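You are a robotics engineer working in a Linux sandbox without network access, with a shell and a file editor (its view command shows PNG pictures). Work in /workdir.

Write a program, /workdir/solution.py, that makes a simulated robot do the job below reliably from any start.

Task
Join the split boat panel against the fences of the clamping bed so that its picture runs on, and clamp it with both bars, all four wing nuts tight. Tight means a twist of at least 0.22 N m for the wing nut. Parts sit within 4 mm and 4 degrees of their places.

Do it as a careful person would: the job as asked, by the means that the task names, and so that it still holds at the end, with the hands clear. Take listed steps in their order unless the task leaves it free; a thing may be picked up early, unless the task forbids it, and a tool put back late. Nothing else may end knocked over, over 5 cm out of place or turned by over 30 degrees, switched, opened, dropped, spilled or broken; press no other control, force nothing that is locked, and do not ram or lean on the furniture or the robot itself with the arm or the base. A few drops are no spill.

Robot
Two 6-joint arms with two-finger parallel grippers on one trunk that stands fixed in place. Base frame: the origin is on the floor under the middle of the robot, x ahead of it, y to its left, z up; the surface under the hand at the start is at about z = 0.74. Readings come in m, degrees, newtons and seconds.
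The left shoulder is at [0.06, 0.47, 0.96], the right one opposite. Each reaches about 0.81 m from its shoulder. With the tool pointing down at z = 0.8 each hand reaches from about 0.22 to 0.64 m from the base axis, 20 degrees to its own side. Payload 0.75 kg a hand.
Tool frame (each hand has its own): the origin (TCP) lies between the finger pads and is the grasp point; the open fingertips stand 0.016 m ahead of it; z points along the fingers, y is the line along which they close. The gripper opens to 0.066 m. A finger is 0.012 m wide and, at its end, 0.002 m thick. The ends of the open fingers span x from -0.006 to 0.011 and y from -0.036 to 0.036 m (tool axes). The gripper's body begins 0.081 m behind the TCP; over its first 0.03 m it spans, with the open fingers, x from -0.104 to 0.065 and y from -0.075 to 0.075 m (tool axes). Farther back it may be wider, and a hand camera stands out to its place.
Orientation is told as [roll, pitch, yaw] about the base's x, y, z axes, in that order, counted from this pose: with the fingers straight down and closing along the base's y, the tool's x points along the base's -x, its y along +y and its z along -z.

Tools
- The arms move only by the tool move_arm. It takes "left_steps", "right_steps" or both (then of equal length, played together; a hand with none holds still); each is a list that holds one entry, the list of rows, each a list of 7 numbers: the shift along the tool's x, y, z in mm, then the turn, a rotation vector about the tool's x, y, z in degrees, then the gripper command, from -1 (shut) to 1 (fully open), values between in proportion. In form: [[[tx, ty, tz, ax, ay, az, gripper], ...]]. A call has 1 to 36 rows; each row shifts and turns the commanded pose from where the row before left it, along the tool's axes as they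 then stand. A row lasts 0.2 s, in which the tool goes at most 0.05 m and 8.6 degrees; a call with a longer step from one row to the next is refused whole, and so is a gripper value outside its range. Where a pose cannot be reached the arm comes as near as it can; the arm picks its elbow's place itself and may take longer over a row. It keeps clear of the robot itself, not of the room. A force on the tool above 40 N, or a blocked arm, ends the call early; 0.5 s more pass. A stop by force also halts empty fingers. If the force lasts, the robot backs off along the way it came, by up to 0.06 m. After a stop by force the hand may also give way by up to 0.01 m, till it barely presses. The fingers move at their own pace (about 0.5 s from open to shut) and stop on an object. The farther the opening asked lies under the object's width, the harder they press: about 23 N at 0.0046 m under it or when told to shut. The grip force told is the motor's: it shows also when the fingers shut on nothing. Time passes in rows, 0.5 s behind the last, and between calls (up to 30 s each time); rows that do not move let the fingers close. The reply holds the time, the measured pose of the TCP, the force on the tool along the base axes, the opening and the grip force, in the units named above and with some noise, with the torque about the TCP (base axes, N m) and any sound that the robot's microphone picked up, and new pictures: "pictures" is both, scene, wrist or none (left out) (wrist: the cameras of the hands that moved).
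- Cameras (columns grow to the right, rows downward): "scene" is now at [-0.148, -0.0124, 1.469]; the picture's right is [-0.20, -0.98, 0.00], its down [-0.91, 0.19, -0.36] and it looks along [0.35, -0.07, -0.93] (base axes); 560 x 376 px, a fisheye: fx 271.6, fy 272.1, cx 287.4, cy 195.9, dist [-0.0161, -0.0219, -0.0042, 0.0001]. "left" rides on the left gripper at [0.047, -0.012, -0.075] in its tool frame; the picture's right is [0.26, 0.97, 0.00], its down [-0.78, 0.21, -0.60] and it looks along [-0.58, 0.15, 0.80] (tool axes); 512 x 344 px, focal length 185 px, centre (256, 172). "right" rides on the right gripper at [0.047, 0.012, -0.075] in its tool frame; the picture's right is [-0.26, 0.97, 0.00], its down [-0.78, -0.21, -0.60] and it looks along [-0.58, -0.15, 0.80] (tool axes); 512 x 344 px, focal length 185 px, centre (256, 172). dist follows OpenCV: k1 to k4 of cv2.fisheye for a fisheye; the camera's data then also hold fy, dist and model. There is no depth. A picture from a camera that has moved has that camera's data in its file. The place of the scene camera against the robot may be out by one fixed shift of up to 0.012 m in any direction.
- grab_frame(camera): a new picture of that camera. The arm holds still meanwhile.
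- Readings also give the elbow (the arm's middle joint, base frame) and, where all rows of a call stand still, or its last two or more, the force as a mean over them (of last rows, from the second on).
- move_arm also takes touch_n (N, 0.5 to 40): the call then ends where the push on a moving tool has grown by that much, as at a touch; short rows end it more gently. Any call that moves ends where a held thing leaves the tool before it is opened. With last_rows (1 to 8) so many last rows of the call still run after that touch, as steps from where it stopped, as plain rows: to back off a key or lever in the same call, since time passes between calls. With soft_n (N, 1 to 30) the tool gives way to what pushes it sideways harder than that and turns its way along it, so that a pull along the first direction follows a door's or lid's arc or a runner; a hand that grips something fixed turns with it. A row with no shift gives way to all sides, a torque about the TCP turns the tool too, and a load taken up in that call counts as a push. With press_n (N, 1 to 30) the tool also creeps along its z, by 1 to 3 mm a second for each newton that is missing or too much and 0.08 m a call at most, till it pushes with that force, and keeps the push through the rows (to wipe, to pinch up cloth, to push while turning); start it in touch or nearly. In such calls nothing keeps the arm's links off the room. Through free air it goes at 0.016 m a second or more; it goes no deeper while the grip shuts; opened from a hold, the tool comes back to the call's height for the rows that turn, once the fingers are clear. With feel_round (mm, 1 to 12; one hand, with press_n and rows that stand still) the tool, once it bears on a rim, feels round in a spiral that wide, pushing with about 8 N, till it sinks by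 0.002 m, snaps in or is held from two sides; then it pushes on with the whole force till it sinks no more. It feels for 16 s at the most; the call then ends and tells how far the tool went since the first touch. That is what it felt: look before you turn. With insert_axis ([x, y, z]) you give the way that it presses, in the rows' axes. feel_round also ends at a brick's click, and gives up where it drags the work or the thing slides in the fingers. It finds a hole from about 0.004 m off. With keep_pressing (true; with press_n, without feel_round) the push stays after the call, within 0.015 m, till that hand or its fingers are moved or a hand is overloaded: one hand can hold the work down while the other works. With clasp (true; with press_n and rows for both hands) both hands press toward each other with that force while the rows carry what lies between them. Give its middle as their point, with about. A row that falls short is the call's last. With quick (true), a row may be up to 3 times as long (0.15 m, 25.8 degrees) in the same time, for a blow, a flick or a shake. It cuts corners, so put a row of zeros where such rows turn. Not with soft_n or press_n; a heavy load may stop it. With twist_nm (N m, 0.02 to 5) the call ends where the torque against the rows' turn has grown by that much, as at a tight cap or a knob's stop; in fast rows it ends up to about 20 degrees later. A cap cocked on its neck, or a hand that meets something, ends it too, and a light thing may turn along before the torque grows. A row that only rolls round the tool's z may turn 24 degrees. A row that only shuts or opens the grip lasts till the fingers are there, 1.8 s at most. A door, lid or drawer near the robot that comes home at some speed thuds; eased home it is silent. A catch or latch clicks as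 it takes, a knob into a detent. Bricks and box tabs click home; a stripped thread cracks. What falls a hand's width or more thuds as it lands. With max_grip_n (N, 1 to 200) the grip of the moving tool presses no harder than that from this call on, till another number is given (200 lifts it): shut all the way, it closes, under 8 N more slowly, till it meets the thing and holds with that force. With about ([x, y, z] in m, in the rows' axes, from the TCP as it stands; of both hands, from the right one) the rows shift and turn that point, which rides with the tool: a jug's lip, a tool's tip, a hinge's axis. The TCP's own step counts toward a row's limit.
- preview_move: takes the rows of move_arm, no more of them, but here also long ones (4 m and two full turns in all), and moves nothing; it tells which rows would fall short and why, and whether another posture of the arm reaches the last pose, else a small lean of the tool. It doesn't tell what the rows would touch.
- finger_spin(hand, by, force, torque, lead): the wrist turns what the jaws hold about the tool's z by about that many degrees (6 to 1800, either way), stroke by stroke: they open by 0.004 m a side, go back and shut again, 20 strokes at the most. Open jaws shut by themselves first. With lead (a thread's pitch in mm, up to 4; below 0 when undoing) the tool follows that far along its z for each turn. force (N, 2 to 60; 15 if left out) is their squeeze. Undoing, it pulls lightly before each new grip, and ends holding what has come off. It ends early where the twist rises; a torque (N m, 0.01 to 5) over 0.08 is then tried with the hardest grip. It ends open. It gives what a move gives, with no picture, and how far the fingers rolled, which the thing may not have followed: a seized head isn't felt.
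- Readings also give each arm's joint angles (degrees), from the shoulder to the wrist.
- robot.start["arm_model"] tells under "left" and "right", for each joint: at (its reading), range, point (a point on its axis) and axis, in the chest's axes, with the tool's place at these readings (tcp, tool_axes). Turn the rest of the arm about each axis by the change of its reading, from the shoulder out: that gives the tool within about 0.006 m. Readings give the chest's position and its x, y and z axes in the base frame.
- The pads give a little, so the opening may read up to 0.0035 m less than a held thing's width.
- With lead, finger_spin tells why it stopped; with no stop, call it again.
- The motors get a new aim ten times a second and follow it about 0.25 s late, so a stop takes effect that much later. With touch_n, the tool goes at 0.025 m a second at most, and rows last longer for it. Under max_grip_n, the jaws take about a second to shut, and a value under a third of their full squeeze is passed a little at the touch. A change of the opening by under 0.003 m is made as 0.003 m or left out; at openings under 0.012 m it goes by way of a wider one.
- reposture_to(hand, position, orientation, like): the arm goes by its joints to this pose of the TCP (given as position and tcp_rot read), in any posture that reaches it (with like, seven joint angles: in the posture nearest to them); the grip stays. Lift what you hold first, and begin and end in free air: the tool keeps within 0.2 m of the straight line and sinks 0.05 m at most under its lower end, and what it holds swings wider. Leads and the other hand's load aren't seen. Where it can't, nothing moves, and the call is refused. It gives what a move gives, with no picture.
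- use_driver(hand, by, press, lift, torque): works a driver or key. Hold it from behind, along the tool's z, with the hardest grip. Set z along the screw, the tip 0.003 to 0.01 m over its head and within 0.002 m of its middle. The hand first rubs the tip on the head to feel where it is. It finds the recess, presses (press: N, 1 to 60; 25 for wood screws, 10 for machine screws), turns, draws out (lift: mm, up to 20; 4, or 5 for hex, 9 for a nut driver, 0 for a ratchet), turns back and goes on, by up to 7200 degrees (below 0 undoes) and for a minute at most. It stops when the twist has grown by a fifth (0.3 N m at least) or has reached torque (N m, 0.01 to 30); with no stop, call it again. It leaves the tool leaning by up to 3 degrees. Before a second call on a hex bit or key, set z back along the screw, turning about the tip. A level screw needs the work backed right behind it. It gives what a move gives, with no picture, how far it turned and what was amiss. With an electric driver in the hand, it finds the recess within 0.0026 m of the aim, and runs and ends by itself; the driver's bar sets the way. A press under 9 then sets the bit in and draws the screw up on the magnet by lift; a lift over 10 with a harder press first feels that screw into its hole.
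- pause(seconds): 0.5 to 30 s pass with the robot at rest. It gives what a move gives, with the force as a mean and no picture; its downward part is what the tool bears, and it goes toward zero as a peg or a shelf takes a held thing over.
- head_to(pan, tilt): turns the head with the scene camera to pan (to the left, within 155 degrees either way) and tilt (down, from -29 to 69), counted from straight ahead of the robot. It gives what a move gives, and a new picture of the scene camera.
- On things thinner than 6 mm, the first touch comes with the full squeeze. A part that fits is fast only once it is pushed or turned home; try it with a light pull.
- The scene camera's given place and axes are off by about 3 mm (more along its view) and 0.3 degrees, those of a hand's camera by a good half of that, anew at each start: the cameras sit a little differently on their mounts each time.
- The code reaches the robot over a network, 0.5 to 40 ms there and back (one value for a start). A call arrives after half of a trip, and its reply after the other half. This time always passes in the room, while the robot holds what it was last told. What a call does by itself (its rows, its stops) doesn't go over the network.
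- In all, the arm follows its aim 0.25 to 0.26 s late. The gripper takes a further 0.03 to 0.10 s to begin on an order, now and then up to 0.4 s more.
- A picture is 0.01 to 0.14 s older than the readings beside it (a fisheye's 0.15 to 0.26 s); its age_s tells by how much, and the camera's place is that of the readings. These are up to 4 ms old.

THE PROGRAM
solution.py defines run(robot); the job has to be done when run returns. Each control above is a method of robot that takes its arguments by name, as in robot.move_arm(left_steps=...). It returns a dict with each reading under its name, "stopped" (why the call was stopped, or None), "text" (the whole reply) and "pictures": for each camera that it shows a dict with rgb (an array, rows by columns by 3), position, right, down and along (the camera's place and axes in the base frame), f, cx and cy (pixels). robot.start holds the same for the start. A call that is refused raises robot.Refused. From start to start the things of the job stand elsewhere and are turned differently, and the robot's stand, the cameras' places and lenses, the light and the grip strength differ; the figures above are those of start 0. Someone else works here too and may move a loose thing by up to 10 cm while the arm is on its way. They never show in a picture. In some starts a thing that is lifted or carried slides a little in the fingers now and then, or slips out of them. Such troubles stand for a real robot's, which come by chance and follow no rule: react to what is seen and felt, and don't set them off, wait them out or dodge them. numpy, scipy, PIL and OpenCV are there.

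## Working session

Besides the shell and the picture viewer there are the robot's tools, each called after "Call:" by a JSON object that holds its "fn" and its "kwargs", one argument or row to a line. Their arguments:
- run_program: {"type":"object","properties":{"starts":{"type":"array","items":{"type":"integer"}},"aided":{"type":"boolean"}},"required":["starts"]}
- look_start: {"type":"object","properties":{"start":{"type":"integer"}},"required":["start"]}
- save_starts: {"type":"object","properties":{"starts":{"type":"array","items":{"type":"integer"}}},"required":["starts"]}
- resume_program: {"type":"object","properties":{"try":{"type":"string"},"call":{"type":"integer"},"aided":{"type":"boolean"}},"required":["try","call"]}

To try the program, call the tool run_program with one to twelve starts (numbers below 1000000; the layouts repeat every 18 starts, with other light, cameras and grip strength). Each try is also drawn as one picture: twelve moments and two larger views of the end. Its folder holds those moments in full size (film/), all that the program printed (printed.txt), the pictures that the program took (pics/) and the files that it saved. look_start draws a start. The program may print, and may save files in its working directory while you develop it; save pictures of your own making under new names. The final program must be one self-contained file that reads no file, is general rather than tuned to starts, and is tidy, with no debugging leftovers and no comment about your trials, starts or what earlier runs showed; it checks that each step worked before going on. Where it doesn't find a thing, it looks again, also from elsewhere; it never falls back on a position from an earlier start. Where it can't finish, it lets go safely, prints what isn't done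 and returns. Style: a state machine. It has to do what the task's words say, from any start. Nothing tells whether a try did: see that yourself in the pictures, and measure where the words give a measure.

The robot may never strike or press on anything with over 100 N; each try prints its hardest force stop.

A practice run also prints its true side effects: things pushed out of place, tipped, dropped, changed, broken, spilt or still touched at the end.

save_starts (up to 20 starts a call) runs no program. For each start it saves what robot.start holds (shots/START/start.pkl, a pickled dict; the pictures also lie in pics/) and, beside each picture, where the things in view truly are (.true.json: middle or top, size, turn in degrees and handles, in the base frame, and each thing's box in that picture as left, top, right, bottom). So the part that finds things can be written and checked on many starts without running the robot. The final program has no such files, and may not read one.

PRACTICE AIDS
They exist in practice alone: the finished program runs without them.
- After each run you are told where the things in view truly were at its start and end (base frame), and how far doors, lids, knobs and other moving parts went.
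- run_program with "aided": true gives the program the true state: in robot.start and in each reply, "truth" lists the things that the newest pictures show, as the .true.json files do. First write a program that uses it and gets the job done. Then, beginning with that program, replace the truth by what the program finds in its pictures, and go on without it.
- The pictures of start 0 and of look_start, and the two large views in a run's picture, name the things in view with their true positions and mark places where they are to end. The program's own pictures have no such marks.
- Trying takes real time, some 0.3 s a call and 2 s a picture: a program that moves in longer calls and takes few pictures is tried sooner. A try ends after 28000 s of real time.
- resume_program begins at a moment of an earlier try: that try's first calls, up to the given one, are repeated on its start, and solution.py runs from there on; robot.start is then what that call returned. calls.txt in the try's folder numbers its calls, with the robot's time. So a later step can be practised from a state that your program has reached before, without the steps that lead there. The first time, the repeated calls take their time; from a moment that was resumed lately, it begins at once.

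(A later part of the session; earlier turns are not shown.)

View /workdir/v/a.png

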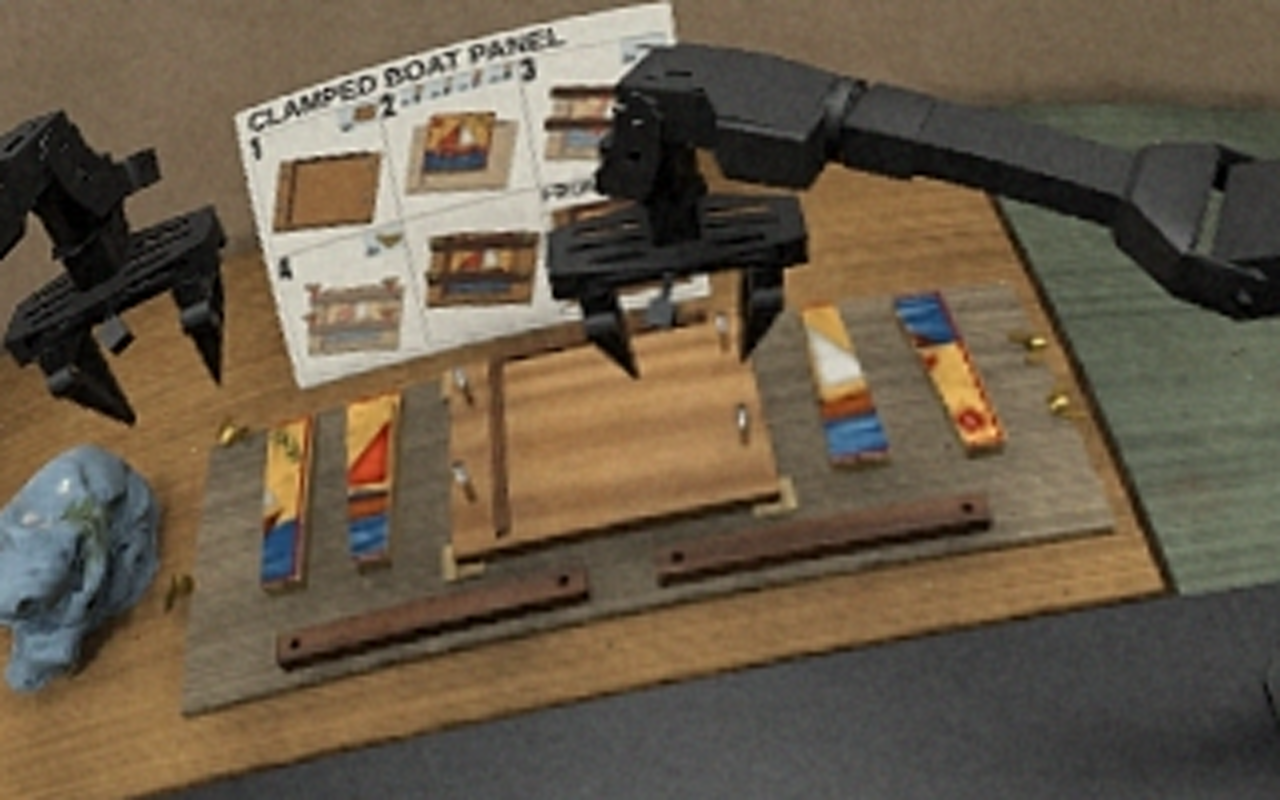

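View /workdir/v/b.png

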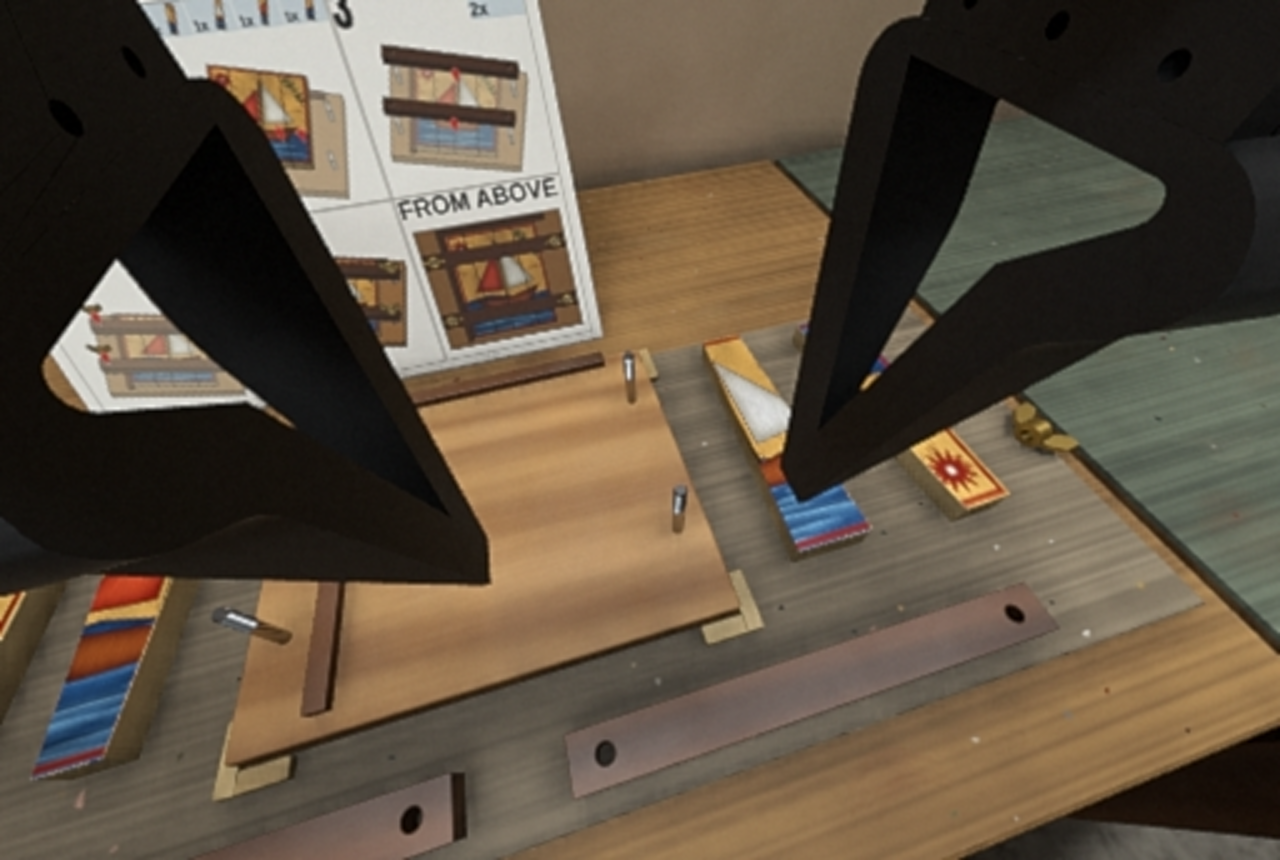

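```bash
cd /workdir; python3 -c "
import json,pickle
for s in range(18):
    T={}
    for c in ['scene','left','right']:
        for x in json.load(open(f'shots/{s}/pics/000_{c}.true.json'))['things']:
            T[(x['name'],tuple(x['centre']))]=x
    st=pickle.load(open(f'shots/{s}/start.pkl','rb'))
    print('---',s, st['left_position'], st['right_position'], st['head pan, tilt'])
    for k in sorted(T):
        x=T[k]
        if 'size' in x: print('  ',x['name'][:14].ljust(14),x['centre'],x['yaw'],x['tilt'],x['foot_top_z'], {a:b for a,b in x.items() if a not in ('name','centre','yaw','tilt','size','foot_top_z','box')} or '')
        else: print('  ',x['name'],x['centre'])
" > layouts.txt; sed -n '/--- 8/,$p' layouts.txt
```

```text
--- 8 [0.3315, 0.1251, 0.9989] [0.3275, -0.134, 1.0055] [3.0, 49.1]
   clamp work boa [0.493, -0.045, 0.749] -90.0 0 [0.74, 0.759] 
   clamping bar   [0.346, -0.248, 0.762] 95.0 0 [0.752, 0.772] 
   clamping bar   [0.354, 0.09, 0.762] -80.0 0 [0.752, 0.772] 
   clamping bed   [0.523, -0.045, 0.786] -90.0 0 [0.752, 0.821] 
   red sail piece [0.528, 0.166, 0.762] -90.0 0 [0.752, 0.772] 
   sprig piece    [0.528, 0.252, 0.762] -90.0 0 [0.752, 0.772] 
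   sun piece      [0.632, -0.458, 0.758] 97.0 22 [0.74, 0.776] 
   white sail pie [0.528, -0.25, 0.762] -90.0 0 [0.752, 0.772] 
   wing nut       [0.406, -0.361, 0.761] 30.0 90 [0.752, 0.77] 
   wing nut       [0.604, 0.317, 0.761] 150.0 90 [0.752, 0.77] 
--- 9 [0.3333, 0.7124, 1.0666] [0.3638, -0.2063, 1.0068] [-11.0, 47.1]
   clamp work boa [0.593, -0.095, 0.749] -90.0 0 [0.74, 0.759] 
   clamping bar   [0.458, 0.042, 0.762] 78.0 0 [0.752, 0.772] 
   clamping bar   [0.468, -0.255, 0.762] -90.0 0 [0.752, 0.772] 
   clamping bed   [0.623, -0.095, 0.786] -90.0 0 [0.752, 0.821] 
   folded work t- [0.613, 0.796, 0.769] -89.0 0 [0.76, 0.779] 
   folded work t- [0.63, 0.801, 0.749] -91.0 0 [0.736, 0.762] 
   red sail piece [0.628, 0.116, 0.762] -90.0 0 [0.752, 0.772] 
   sprig piece    [0.688, 0.23, 0.762] -84.0 0 [0.752, 0.772] 
   sun piece      [0.628, -0.384, 0.762] -90.0 0 [0.752, 0.772] 
   white sail pie [0.628, -0.3, 0.762] -90.0 0 [0.752, 0.772] 
   wing nut       [0.619, -0.452, 0.761] 36.0 90 [0.752, 0.77] 
--- 10 [0.3203, 0.1513, 1.026] [0.3283, -0.134, 1.0553] [5.8, 68.8]
   clamp work boa [0.494, -0.045, 0.749] -90.0 0 [0.74, 0.759] 
   clamping bar   [0.331, 0.156, 0.759] -97.0 18 [0.74, 0.778] 
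   clamping bar   [0.368, -0.205, 0.762] -90.0 0 [0.752, 0.772] 
   clamping bed   [0.523, -0.045, 0.786] -90.0 0 [0.752, 0.821] 
   red sail piece [0.528, 0.166, 0.762] -90.0 0 [0.752, 0.772] 
   sprig piece    [0.528, 0.252, 0.762] -90.0 0 [0.752, 0.772] 
   sun piece      [0.528, -0.333, 0.762] -90.0 0 [0.752, 0.772] 
   white sail pie [0.506, -0.26, 0.762] -91.0 0 [0.752, 0.772] 
   wing nut       [0.427, 0.315, 0.761] -15.0 90 [0.752, 0.77] 
   wing nut       [0.48, -0.411, 0.761] 4.0 90 [0.752, 0.77] 
   wing nut       [0.594, 0.34, 0.761] 75.0 90 [0.752, 0.77] 
   wing nut       [0.642, -0.394, 0.761] 174.0 90 [0.752, 0.77] 
--- 11 [0.3148, 0.1635, 1.0537] [0.3482, -0.0637, 0.9666] [-7.8, 68.8]
   clamp work boa [0.543, 0.005, 0.749] -90.0 0 [0.74, 0.759] 
   clamping bar   [0.397, 0.14, 0.762] -90.0 0 [0.752, 0.772] 
   clamping bar   [0.418, -0.155, 0.762] -90.0 0 [0.752, 0.772] 
   clamping bed   [0.573, 0.005, 0.786] -90.0 0 [0.752, 0.821] 
   red sail piece [0.596, 0.201, 0.762] 88.0 0 [0.752, 0.772] 
   sprig piece    [0.578, 0.302, 0.762] -90.0 0 [0.752, 0.772] 
   sun piece      [0.578, -0.283, 0.762] -90.0 0 [0.752, 0.772] 
   white sail pie [0.569, -0.204, 0.762] 85.0 0 [0.752, 0.772] 
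   wing nut       [0.542, 0.381, 0.761] 115.0 90 [0.752, 0.77] 
   wing nut       [0.548, -0.364, 0.761] -38.0 90 [0.752, 0.77] 
   wing nut       [0.613, 0.389, 0.761] 138.0 90 [0.752, 0.77] 
--- 12 [0.3371, 0.1065, 1.0045] [0.3575, -0.2172, 1.064] [-26.5, 65.8]
   blue work t-shirt [0.482, 0.452, 0.784]
   clamp leaflet  [0.72, -0.131, 0.873] -92.0 0 [0.74, 1.005] 
   clamp work boa [0.443, -0.095, 0.749] -90.0 0 [0.74, 0.759] 
   clamping bar   [0.267, -0.314, 0.753] -90.0 90 [0.74, 0.766] 
   clamping bar   [0.318, 0.065, 0.762] -90.0 0 [0.752, 0.772] 
   clamping bed   [0.473, -0.095, 0.786] -90.0 0 [0.752, 0.821] 
   red sail piece [0.478, 0.116, 0.762] -90.0 0 [0.752, 0.772] 
   sprig piece    [0.583, 0.195, 0.762] 80.0 0 [0.752, 0.772] 
   sun piece      [0.478, -0.383, 0.762] -90.0 0 [0.752, 0.772] 
   white sail pie [0.444, -0.309, 0.762] -99.0 0 [0.752, 0.772] 
   wing nut       [0.431, 0.242, 0.761] 72.0 90 [0.752, 0.77] 
   wing nut       [0.451, -0.502, 0.75] 158.0 87 [0.733, 0.767] 
   wing nut       [0.532, -0.477, 0.761] -128.0 90 [0.752, 0.77] 
   wing nut       [0.589, 0.27, 0.761] 126.0 90 [0.752, 0.77] 
--- 13 [0.3419, 0.0916, 1.0019] [0.3039, -0.1829, 1.0911] [1.4, 29.2]
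   blue work t-shirt [0.532, 0.402, 0.784]
   clamp work boa [0.493, -0.145, 0.749] -90.0 0 [0.74, 0.759] 
   clamping bar   [0.368, -0.305, 0.762] -90.0 0 [0.752, 0.772] 
   clamping bar   [0.368, 0.015, 0.762] -90.0 0 [0.752, 0.772] 
   clamping bed   [0.523, -0.145, 0.786] -90.0 0 [0.752, 0.821] 
   red sail piece [0.493, 0.075, 0.762] 82.0 0 [0.752, 0.772] 
   sprig piece    [0.528, 0.152, 0.762] -90.0 0 [0.752, 0.772] 
   sun piece      [0.528, -0.433, 0.762] -90.0 0 [0.752, 0.772] 
   white sail pie [0.528, -0.35, 0.762] -90.0 0 [0.752, 0.772] 
   wing nut       [0.445, -0.558, 0.749] -85.0 90 [0.731, 0.767] 
   wing nut       [0.499, 0.219, 0.761] -108.0 90 [0.752, 0.77] 
   wing nut       [0.617, 0.224, 0.761] -106.0 90 [0.752, 0.77] 
--- 14 [0.3853, 0.1612, 0.9671] [0.3957, -0.1329, 0.9667] [-14.1, 36.8]
   blue work t-shirt [0.532, 0.502, 0.784]
   clamp leaflet  [0.799, -0.091, 0.873] -82.0 0 [0.74, 1.005] 
   clamp work boa [0.493, -0.045, 0.749] -90.0 0 [0.74, 0.759] 
   clamping bar   [0.314, 0.175, 0.753] 90.0 90 [0.74, 0.766] 
   clamping bar   [0.339, -0.253, 0.761] 76.0 15 [0.74, 0.782] 
   clamping bed   [0.523, -0.045, 0.786] -90.0 0 [0.752, 0.821] 
   red sail piece [0.537, 0.146, 0.762] -91.0 0 [0.752, 0.772] 
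   sprig piece    [0.535, 0.222, 0.762] 93.0 0 [0.752, 0.772] 
   sun piece      [0.528, -0.333, 0.762] -90.0 0 [0.752, 0.772] 
   white sail pie [0.528, -0.25, 0.762] -90.0 0 [0.752, 0.772] 
   wing nut       [0.415, 0.347, 0.761] -48.0 90 [0.752, 0.77] 
   wing nut       [0.463, -0.41, 0.764] -90.0 0 [0.752, 0.776] 
   wing nut       [0.514, -0.437, 0.761] 21.0 90 [0.752, 0.77] 
   wing nut       [0.531, 0.338, 0.761] 101.0 90 [0.752, 0.77] 
--- 15 [0.2854, 0.0531, 1.0579] [0.4356, -0.3335, 1.0535] [10.1, 59.4]
   clamp leaflet  [0.742, -0.125, 0.873] -82.0 0 [0.74, 1.005] 
   clamp work boa [0.443, -0.145, 0.749] -90.0 0 [0.74, 0.759] 
   clamping bar   [0.318, -0.305, 0.762] -90.0 0 [0.752, 0.772] 
   clamping bar   [0.319, 0.087, 0.762] 91.0 0 [0.752, 0.772] 
   clamping bed   [0.473, -0.145, 0.786] -90.0 0 [0.752, 0.821] 
   red sail piece [0.478, 0.066, 0.762] -90.0 0 [0.752, 0.772] 
   sprig piece    [0.576, 0.172, 0.762] -108.0 0 [0.752, 0.772] 
   sun piece      [0.585, -0.505, 0.762] 4.0 0 [0.752, 0.772] 
   white sail pie [0.421, -0.395, 0.762] 23.0 0 [0.752, 0.772] 
   wing nut       [0.401, 0.218, 0.761] -31.0 90 [0.752, 0.77] 
   wing nut       [0.412, -0.535, 0.761] -179.0 90 [0.752, 0.77] 
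   wing nut       [0.532, -0.367, 0.761] 41.0 90 [0.752, 0.77] 
--- 16 [0.3295, 0.1313, 1.0158] [0.3091, -0.1739, 1.0974] [-4.7, 54.0]
   blue work t-shirt [0.532, 0.453, 0.784]
   clamp work boa [0.494, -0.095, 0.749] -90.0 0 [0.74, 0.759] 
   clamping bar   [0.317, -0.235, 0.753] 89.0 90 [0.74, 0.766] 
   clamping bar   [0.368, 0.065, 0.762] -90.0 0 [0.752, 0.772] 
   clamping bed   [0.523, -0.095, 0.786] -90.0 0 [0.752, 0.821] 
   red sail piece [0.528, 0.116, 0.762] -90.0 0 [0.752, 0.772] 
   sprig piece    [0.528, 0.202, 0.762] -90.0 0 [0.752, 0.772] 
   sun piece      [0.58, -0.4, 0.762] 90.0 0 [0.752, 0.772] 
   white sail pie [0.517, -0.331, 0.762] -85.0 0 [0.752, 0.772] 
   wing nut       [0.41, -0.445, 0.761] 54.0 90 [0.752, 0.77] 
   wing nut       [0.487, 0.278, 0.761] -157.0 90 [0.752, 0.77] 
   wing nut       [0.546, 0.329, 0.749] -35.0 90 [0.74, 0.758] 
--- 17 [0.2793, 0.0793, 1.0525] [0.3483, -0.2317, 1.0747] [-28.9, 57.9]
   clamp work boa [0.494, -0.145, 0.749] -90.0 0 [0.74, 0.759] 
   clamping bar   [0.327, 0.041, 0.758] 98.0 15 [0.74, 0.776] 
   clamping bar   [0.368, -0.305, 0.762] -90.0 0 [0.752, 0.772] 
   clamping bed   [0.523, -0.145, 0.786] -90.0 0 [0.752, 0.821] 
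   red sail piece [0.541, 0.066, 0.762] 83.0 0 [0.752, 0.772] 
   sprig piece    [0.528, 0.152, 0.762] -90.0 0 [0.752, 0.772] 
   sun piece      [0.528, -0.433, 0.762] -90.0 0 [0.752, 0.772] 
   white sail pie [0.528, -0.35, 0.762] -90.0 0 [0.752, 0.772] 
   wing nut       [0.407, 0.231, 0.761] 55.0 90 [0.752, 0.77] 
   wing nut       [0.489, -0.493, 0.761] -104.0 90 [0.752, 0.77] 
   wing nut       [0.615, 0.272, 0.748] 147.0 118 [0.734, 0.761] 
```

```bash
cd /workdir; python3 -c "
import cv2,numpy as np
ims=[cv2.imread(f'shots/{s}/pics/000_scene.png') for s in range(2,14)]
cv2.imwrite('v/a.png',np.vstack([np.hstack(ims[i*3:i*3+3]) for i in range(4)]))
"
```

```text
(no output)
```

View /workdir/v/a.png

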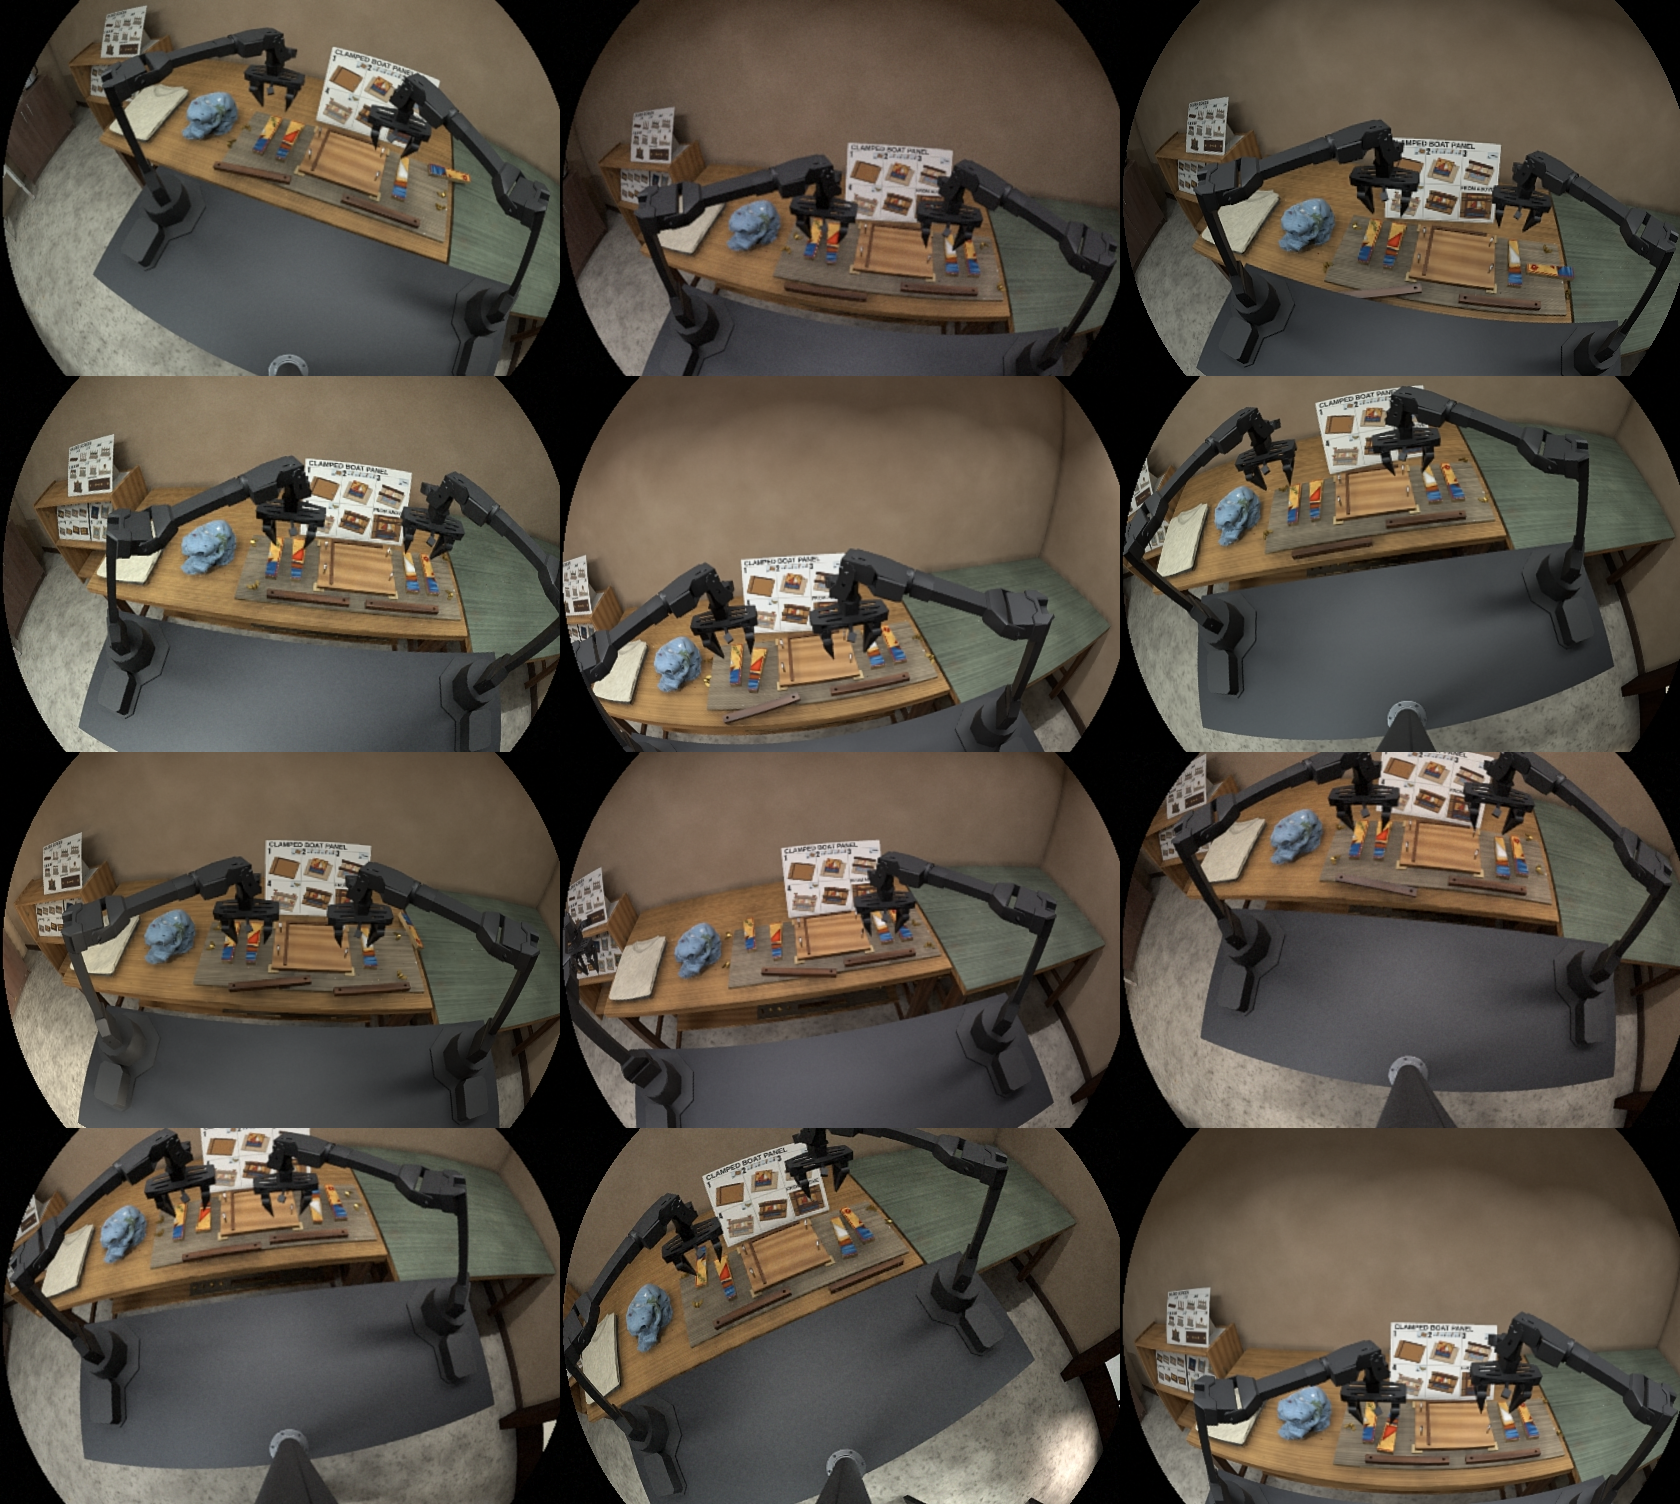

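```bash
mkdir -p /workdir/dev; cd /workdir; cat > dev/base.py <<'EOF'
import numpy as np, cv2, pickle, os, sys, time
from scipy.spatial.transform import Rotation as Rot
R0=np.diag([-1.,1.,-1.])
def rpy2R(r): return Rot.from_euler('xyz',r,degrees=True).as_matrix()@R0
def R2rpy(R): return Rot.from_matrix(R@R0).as_euler('xyz',degrees=True)
class H:
    def __init__(s,robot):
        s.r=robot; s.last=robot.start; s.log=[]; s.g={'left':1.,'right':1.}
        s.cmd={h:s.pose(h) for h in ('left','right')}
    def pose(s,h): return np.array(s.last[h+'_position']),rpy2R(s.last[h+'_tcp_rot'])
    def rec(s,tag,rep):
        if 'left_position' in rep: s.last=rep
        s.log.append((tag,rep)); return rep
    def rows(s,p0,Ra,p1,Rb,g,step=0.04,ang=8.0):
        rv=Rot.from_matrix(Ra.T@Rb).as_rotvec()
        n=max(1,int(np.ceil(max(np.linalg.norm(p1-p0)/step,np.degrees(np.linalg.norm(rv))/ang))))
        out=[];R=Ra
        for i in range(n):
            out.append([float(x) for x in (*(R.T@(p1-p0)/n*1000),*np.degrees(rv/n),g)]); R=R@Rot.from_rotvec(rv/n).as_matrix()
        return out
    def go(s,h,p,R,g=None,tag='go',step=0.04,**kw):
        if g is not None: s.g[h]=g
        p=np.array(p,float)
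        if np.shape(R)==(3,): R=rpy2R(R)
        rows=s.rows(*s.cmd[h],p,R,s.g[h],step)
        while rows:
            rep=s.rec(tag,s.r.move_arm(**{h+'_steps':[rows[:36]]},**kw)); rows=rows[36:]
        s.cmd[h]=(p,R)
        q,Q=s.pose(h)
        print(tag,h,'t',rep['time_s'],'cmd',p.round(4),R2rpy(R).round(1),'err',((q-p)*1000).round(1),Rot.from_matrix(Q@R.T).as_rotvec(degrees=True).round(1),'F',rep[h+'_contact_force'],'w',rep[h+'_width'],rep['stopped'])
        return rep
    def pic(s,cam,tag='pic'):
        rep=s.r.grab_frame(camera=cam)
        s.log.append((tag,dict(rep,state={k:v for k,v in s.last.items() if k!='pictures'})))
        return rep['pictures'][cam]
    def save(s,name='log.pkl'):
        pickle.dump((s.r.start,s.log),open(name,'wb'))
EOF
cat > dev/e1.py <<'EOF'
def run(robot):
    print(os.getcwd(), os.listdir('.'), os.path.exists('/workdir/dev'), os.cpu_count(), sys.version)
    print([x for x in dir(robot) if not x.startswith('_')])
    h=H(robot)
    try:
        r=h.go('right',[0.35,-0.03,0.95],[0,0,0]); print(r['text'])
        r=h.go('right',[0.35,-0.03,0.95],[0,0,0])
        r=h.go('right',[0.35,-0.03,0.95],[0,0,0])
        r=robot.grab_frame(camera='right'); print(r.keys(), r['text'])
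        r=h.go('left',[0.35,0.45,1.0],[0,0,0])
        r=h.go('right',[0.42,0.055,0.95],[0,0,0]); h.pic('right')
        r=h.go('right',[0.5,0.055,0.93],[0,20,0]); h.pic('right')
        r=h.go('right',[0.55,0.15,0.92],[0,-45,0]); h.pic('right')
        r=h.go('right',[0.56,0.08,0.88],[0,-45,0]); h.pic('right')
        r=h.go('right',[0.47,-0.2,0.87],[0,20,0]); h.pic('right')
        r=h.go('right',[0.42,-0.339,0.83],[0,0,0]); h.pic('right')
        r=h.go('right',[0.42,-0.339,0.80],[0,0,0]); h.pic('right')
        r=h.go('right',[0.49,-0.329,0.80],[0,0,0]); h.pic('right')
        r=h.go('right',[0.49,-0.329,0.80],[0,0,60]); h.pic('right')
        r=h.go('right',[0.49,-0.329,0.80],[0,0,-60]); h.pic('right')
        r=h.go('right',[0.3,-0.4,1.0],[0,0,0]); h.pic('right')
        r=h.go('left',[0.47,0.31,0.87],[0,20,0]); h.pic('left')
        r=h.go('left',[0.42,0.16,0.87],[0,0,0]); h.pic('left')
        r=h.go('left',[0.52,0.16,0.87],[0,0,0]); h.pic('left')
        r=h.go('left',[0.3,0.5,1.0],[0,0,0],g=-1); h.pic('left')
        r=h.rec('head',robot.head_to(pan=5,tilt=45)); print(r['text'])
        print(robot.preview_move(left_steps=[[[0,0,-500,0,0,0,1]]])['text'])
    finally:
        h.save()
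EOF
cat dev/base.py dev/e1.py > solution.py
```

```text
(no output)
```

Call:
{"fn": "run_program", "kwargs": {
  "starts": [0],
  "aided": true
}}

```text
start 0: the program ran to its end; ended at 31 s after 37 calls; force stops 0; side effects: none; picture: runs/003_start0/film.png
truly, at the start (base frame, m): sun piece middle [0.474, -0.245, 0.762], turned 92.0 degrees; red sail piece middle [0.478, 0.266, 0.762], turned -90.0 degrees; white sail piece middle [0.478, -0.15, 0.762], turned -90.0 degrees; sprig piece middle [0.478, 0.352, 0.762], turned -90.0 degrees; clamping bar middle [0.318, 0.215, 0.762], turned -90.0 degrees; clamping bar middle [0.318, -0.105, 0.762], turned -90.0 degrees; wing nut middle [0.594, 0.426, 0.761], turned 48.0 degrees; wing nut middle [0.493, -0.329, 0.761], turned -166.0 degrees; wing nut middle [0.425, 0.469, 0.749], turned -86.0 degrees; wing nut middle [0.421, -0.339, 0.761], turned 8.0 degrees; clamp work board middle [0.443, 0.055, 0.749], turned -90.0 degrees; clamping bed middle [0.473, 0.055, 0.786], turned -90.0 degrees; blue work t-shirt middle [0.482, 0.602, 0.784], its own corners (two of the hem, then the upper outer ends) [[0.576, 0.61, 0.744], [0.472, 0.583, 0.742], [0.563, 0.731, 0.752], [0.551, 0.543, 0.741]], the middle of its top edge [0.372, 0.634, 0.744], 12% lying open; clamp leaflet middle [0.736, 0.15, 0.873], turned -91.0 degrees
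truly, at the end (base frame, m): sun piece middle [0.474, -0.245, 0.762], turned 92.0 degrees; red sail piece middle [0.478, 0.266, 0.762], turned -90.0 degrees; white sail piece middle [0.478, -0.15, 0.762], turned -90.0 degrees; sprig piece middle [0.478, 0.352, 0.762], turned -90.0 degrees; clamping bar middle [0.318, 0.215, 0.762], turned -90.0 degrees; clamping bar middle [0.318, -0.105, 0.762], turned -90.0 degrees; wing nut middle [0.493, -0.329, 0.761], turned -166.0 degrees; wing nut middle [0.425, 0.469, 0.749], turned -86.0 degrees; wing nut middle [0.421, -0.339, 0.761], turned 8.0 degrees; blue work t-shirt middle [0.482, 0.602, 0.784], its own corners (two of the hem, then the upper outer ends) [[0.576, 0.61, 0.744], [0.472, 0.583, 0.742], [0.563, 0.731, 0.752], [0.551, 0.543, 0.741]], the middle of its top edge [0.372, 0.634, 0.744], 12% lying open
.1  -50.8   42.5] [  0.6 -19.9   0.2] F [-2.4, -12.5, 1.6] w 0.0659 None
go right t 9.1 cmd [0.56 0.08 0.88] [  0. -45.   0.] err [-107.9  -49.4   20.9] [ -1.7 -18.9   0.2] F [8.2, 18.7, -5.0] w 0.0659 None
go right t 11.6 cmd [ 0.47 -0.2   0.87] [ 0. 20.  0.] err [-96.5 -46.1   5.8] [  0.2 -19.3  -0. ] F [8.8, 6.2, -4.3] w 0.0659 None
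go right t 13.2 cmd [ 0.42  -0.339  0.83 ] [0. 0. 0.] err [-81.1 -45.1  -5.3] [  0.7 -18.8  -0.2] F [8.5, 3.9, -3.8] w 0.0659 None
go right t 13.9 cmd [ 0.42  -0.339  0.8  ] [0. 0. 0.] err [-73.3 -45.3   3.1] [  1.  -19.7  -0.4] F [-6.7, -1.5, 4.1] w 0.0659 None
go right t 14.8 cmd [ 0.49  -0.329  0.8  ] [0. 0. 0.] err [-78.8 -45.3  24.5] [  1.1 -19.9  -0. ] F [-8.4, -3.4, 2.0] w 0.0659 None
go right t 17.0 cmd [ 0.49  -0.329  0.8  ] [ 0.  0. 60.] err [-75.7 -45.5  25.7] [  1.1 -19.9  -0.2] F [-4.8, 0.1, 3.8] w 0.0659 None
go right t 20.5 cmd [ 0.49  -0.329  0.8  ] [  0.   0. -60.] err [-75.7 -45.8  25.6] [  1.  -19.8   0.1] F [-5.5, -1.9, 2.7] w 0.0659 None
go right t 22.6 cmd [ 0.3 -0.4  1. ] [0. 0. 0.] err [-129.   -47.5  -57.3] [  1.2 -19.8  -0.8] F [4.6, 0.8, -3.6] w 0.0659 None
go left t 24.4 cmd [0.47 0.31 0.87] [ 0. 20.  0.] err [-2.3  2.2  2. ] [-0.2 -0.4 -0. ] F [-12.8, 4.3, -0.9] w 0.0659 None
go left t 25.7 cmd [0.42 0.16 0.87] [0. 0. 0.] err [  0.    2.2 -12.4] [ 1.   1.5 -0. ] F [10.0, -10.4, -1.8] w 0.0659 None
go left t 26.8 cmd [0.52 0.16 0.87] [0. 0. 0.] err [-2.2 -0.4  1. ] [-0.1 -0.1 -0.1] F [-14.4, 10.6, -1.0] w 0.0659 None
go left t 29.6 cmd [0.3 0.5 1. ] [0. 0. 0.] err [ 3.9 -1.9 -1.9] [-0.4  0.2  0. ] F [8.4, -0.3, 1.5] w 0.0 None
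time_s: 30.9
left_position: [0.303, 0.4995, 0.9983]
left_tcp_rot: [-0.4, 0.3, 0.1]
left_contact_force: [8.7, 0.0, 1.2]
left_moment: [0.13, -0.34, 0.01]
left_width: 0.0
left_finger_force: 18.7
left_joint angles: [-7.2, -20.1, 0.0, 122.4, 0.4, 78.0, -7.2]
left_elbow: [0.013, 0.4639, 1.262]
right_position: [0.1691, -0.4478, 0.9431]
right_tcp_rot: [1.2, -19.7, -0.6]
right_contact_force: [3.4, 3.6, -4.5]
right_moment: [0.1, -0.21, -0.01]
right_width: 0.0659
right_finger_force: 0.0
right_joint angles: [24.2, -67.5, 0.0, 157.3, -7.4, 71.9, 25.7]
right_elbow: [-0.1719, -0.5739, 1.1301]
chest position: [0.0001, 0.0001, 0.9601]
chest axes: [[1.0, 0.0, 0.0], [0.0, 1.0, 0.0], [0.0, 0.0, 1.0]]
head pan, tilt: [5.0, 45.0]
left hand would fall short: row 1 (row 1: joint 5 at its end (1 is at the shoulder); short by 0.257 m and 0.0 degrees; no clear posture reaches the last pose from here)
```

```bash
cd /workdir; ls runs/003_start0 runs/003_start0/*/; head -48 runs/003_start0/printed.txt | cut -c1-600; head -20 runs/003_start0/calls.txt | cut -c1-200
```

```text
runs/003_start0:
calls.txt
film
film.png
log.pkl
pics
printed.txt
solution.py

runs/003_start0/film/:
00_0s.png
01_5s.png
02_5s.png
03_12s.png
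04_17s.png
05_17s.png
06_23s.png
07_23s.png
08_30s.png
09_31s.png
10_31s.png
11_31s.png

runs/003_start0/pics/:
000_left.json
000_left.png
000_right.json
000_right.png
000_scene.json
000_scene.png
004_right.json
004_right.png
007_right.json
007_right.png
010_right.json
010_right.png
012_right.json
012_right.png
014_right.json
014_right.png
017_right.json
017_right.png
019_right.json
019_right.png
021_right.json
021_right.png
023_right.json
023_right.png
026_right.json
026_right.png
028_right.json
028_right.png
031_right.json
031_right.png
033_left.json
033_left.png
035_left.json
035_left.png
037_left.json
037_left.png
040_left.json
040_left.png
041_scene.json
041_scene.png
/workdir/runs/003_start0 ['.link', 'solution.py', 'printed.txt', 'pics'] True 2 3.13.15 (main, Aug  5 2026, 12:25:43) [GCC 15.3.0]
['Refused', 'start']
go right t 0.7 cmd [ 0.35 -0.03  0.95] [0. 0. 0.] err [ 1.6  0.3 -3.9] [-0.6  0.3  0. ] F [8.8, 13.9, 4.1] w 0.0659 None
time_s: 0.7
left_position: [0.3541, 0.3037, 1.0502]
left_tcp_rot: [0.3, 0.6, 0.0]
left_contact_force: [0.7, -1.5, 1.2]
left_moment: [0.1, 0.05, 0.02]
left_width: 0.0659
left_finger_force: 0.2
left_joint angles: [29.5, -3.6, 0.0, 96.1, 0.1, 88.2, 29.4]
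left_elbow: [0.0951, 0.4498, 1.263]
right_position: [0.3516, -0.0297, 0.9461]
right_tcp_rot: [-0.6, 0.3, 0.0]
right_contact_force: [8.8, 13.9, 4.1]
right_moment: [-0.17, 0.16, -0.02]
right_width: 0.0659
right_finger_force: 0.1
right_joint angles: [56.5, 37.8, 0.0, 55.0, 0.0, 87.9, 56.5]
right_elbow: [0.1871, -0.2769, 1.1611]
right joints allow a turn about the tool's z of: [110.0, -230.0]
chest position: [0.0001, 0.0001, 0.9601]
chest axes: [[1.0, 0.0, 0.0], [0.0, 1.0, 0.0], [0.0, 0.0, 1.0]]
head pan, tilt: [-11.8, 68.8]
go right t 1.4 cmd [ 0.35 -0.03  0.95] [0. 0. 0.] err [ 1.6  0.5 -4.9] [-0.6  0.3  0. ] F [8.7, 12.4, 3.3] w 0.0659 None
go right t 2.2 cmd [ 0.35 -0.03  0.95] [0. 0. 0.] err [ 1.6  0.5 -4.9] [-0.6  0.3  0. ] F [8.9, 12.0, 4.2] w 0.0659 None
dict_keys(['stopped', 'text', 'taken', 'truth', 'pictures']) taken
go left t 3.5 cmd [0.35 0.45 1.  ] [0. 0. 0.] err [ 1.7 -3.2 -3.3] [0.  1.1 0. ] F [10.2, -1.0, 2.0] w 0.0659 None
go right t 4.6 cmd [0.42  0.055 0.95 ] [0. 0. 0.] err [-38.  -45.7  10.5] [ 1.3 -1.   0. ] F [-1.6, -1.6, 1.5] w 0.0659 None
go right t 5.3 cmd [0.5   0.055 0.93 ] [ 0. 20.  0.] err [-118.6  -47.    26.8] [  0.9 -20.3  -0.3] F [-3.9, -5.0, 0.7] w 0.0659 None
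go right t 8.0 cmd [0.55 0.15 0.92] [  0. -45.   0.] err [-118.1  -50.8   42.5] [  0.6 -19.9   0.2] F [-2.4, -12.5, 1.6] w 0.0659 None
go right t 9.1 cmd [0.56 0.08 0.88] [  0. -45.   0.] err [-107.9  -49.4   20.9] [ -1.7 -18.9   0.2] F [8.2, 18.7, -5.0] w 0.0659 None
go right t 11.6 cmd [ 0.47 -0.2   0.87] [ 0. 20.  0.] err [-96.5 -46.1   5.8] [  0.2 -19.3  -0. ] F [8.8, 6.2, -4.3] w 0.0659 None
go right t 13.2 cmd [ 0.42  -0.339  0.83 ] [0. 0. 0.] err [-81.1 -45.1  -5.3] [  0.7 -18.8  -0.2] F [8.5, 3.9, -3.8] w 0.0659 None
go right t 13.9 cmd [ 0.42  -0.339  0.8  ] [0. 0. 0.] err [-73.3 -45.3   3.1] [  1.  -19.7  -0.4] F [-6.7, -1.5, 4.1] w 0.0659 None
go right t 14.8 cmd [ 0.49  -0.329  0.8  ] [0. 0. 0.] err [-78.8 -45.3  24.5] [  1.1 -19.9  -0. ] F [-8.4, -3.4, 2.0] w 0.0659 None
go right t 17.0 cmd [ 0.49  -0.329  0.8  ] [ 0.  0. 60.] err [-75.7 -45.5  25.7] [  1.1 -19.9  -0.2] F [-4.8, 0.1, 3.8] w 0.0659 None
go right t 20.5 cmd [ 0.49  -0.329  0.8  ] [  0.   0. -60.] err [-75.7 -45.8  25.6] [  1.  -19.8   0.1] F [-5.5, -1.9, 2.7] w 0.0659 None
go right t 22.6 cmd [ 0.3 -0.4  1. ] [0. 0. 0.] err [-129.   -47.5  -57.3] [  1.2 -19.8  -0.8] F [4.6, 0.8, -3.6] w 0.0659 None
go left t 24.4 cmd [0.47 0.31 0.87] [ 0. 20.  0.] err [-2.3  2.2  2. ] [-0.2 -0.4 -0. ] F [-12.8, 4.3, -0.9] w 0.0659 None
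go left t 25.7 cmd [0.42 0.16 0.87] [0. 0. 0.] err [  0.    2.2 -12.4] [ 1.   1.5 -0. ] F [10.0, -10.4, -1.8] w 0.0659 None
go left t 26.8 cmd [0.52 0.16 0.87] [0. 0. 0.] err [-2.2 -0.4  1. ] [-0.1 -0.1 -0.1] F [-14.4, 10.6, -1.0] w 0.0659 None
go left t 29.6 cmd [0.3 0.5 1. ] [0. 0. 0.] err [ 3.9 -1.9 -1.9] [-0.4  0.2  0. ] F [8.4, -0.3, 1.5] w 0.0 None
time_s: 30.9
left_position: [0.303, 0.4995, 0.9983]
left_tcp_rot: [-0.4, 0.3, 0.1]
left_contact_force: [8.7, 0.0, 1.2]
left_moment: [0.13, -0.34, 0.01]
1 0.7 s move_arm
2 1.4 s move_arm
3 2.2 s move_arm
4 2.2 s grab_frame
5 3.5 s move_arm
6 4.6 s move_arm
7 4.6 s grab_frame
8 5.3 s move_arm
9 5.3 s grab_frame
10 8.0 s move_arm
11 8.0 s grab_frame
12 9.1 s move_arm
13 9.1 s grab_frame
14 11.6 s move_arm
15 11.7 s grab_frame
16 13.2 s move_arm
17 13.2 s grab_frame
18 13.9 s move_arm
19 13.9 s grab_frame
20 14.8 s move_arm
```

```bash
cd /workdir; cat > dev/mont.py <<'EOF'
import sys,cv2,numpy as np
def mont(ims,cols,scale=1,labels=None):
    ims=[cv2.resize(i,None,fx=scale,fy=scale,interpolation=cv2.INTER_CUBIC if scale>1 else cv2.INTER_AREA) if scale!=1 else i.copy() for i in ims]
    h=max(i.shape[0] for i in ims); w=max(i.shape[1] for i in ims)
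    rows=(len(ims)+cols-1)//cols
    out=np.zeros((rows*h,cols*w,3),np.uint8)
    for k,i in enumerate(ims):
        if labels: cv2.putText(i,str(labels[k]),(3,14),0,0.5,(0,255,255),1)
        out[k//cols*h:k//cols*h+i.shape[0],k%cols*w:k%cols*w+i.shape[1]]=i
    return out
if __name__=='__main__':
    out,cols,scale=sys.argv[1],int(sys.argv[2]),float(sys.argv[3])
    fs=sys.argv[4:]
    ims=[cv2.imread(f) for f in fs]
    ims=[np.ascontiguousarray(i[::-1,::-1]) if i.shape[0]==344 else i for i in ims]
    cv2.imwrite(out,mont(ims,cols,scale,[f.split('/')[-1][:-4] for f in fs]))
EOF
P=runs/003_start0/pics; python3 dev/mont.py v/a.png 3 1 $P/012_right.png $P/014_right.png $P/017_right.png $P/021_right.png $P/023_right.png $P/026_right.png $P/033_left.png $P/035_left.png $P/037_left.png $P/040_left.png $P/041_scene.png $P/028_right.png
```

```text
(no output)
```

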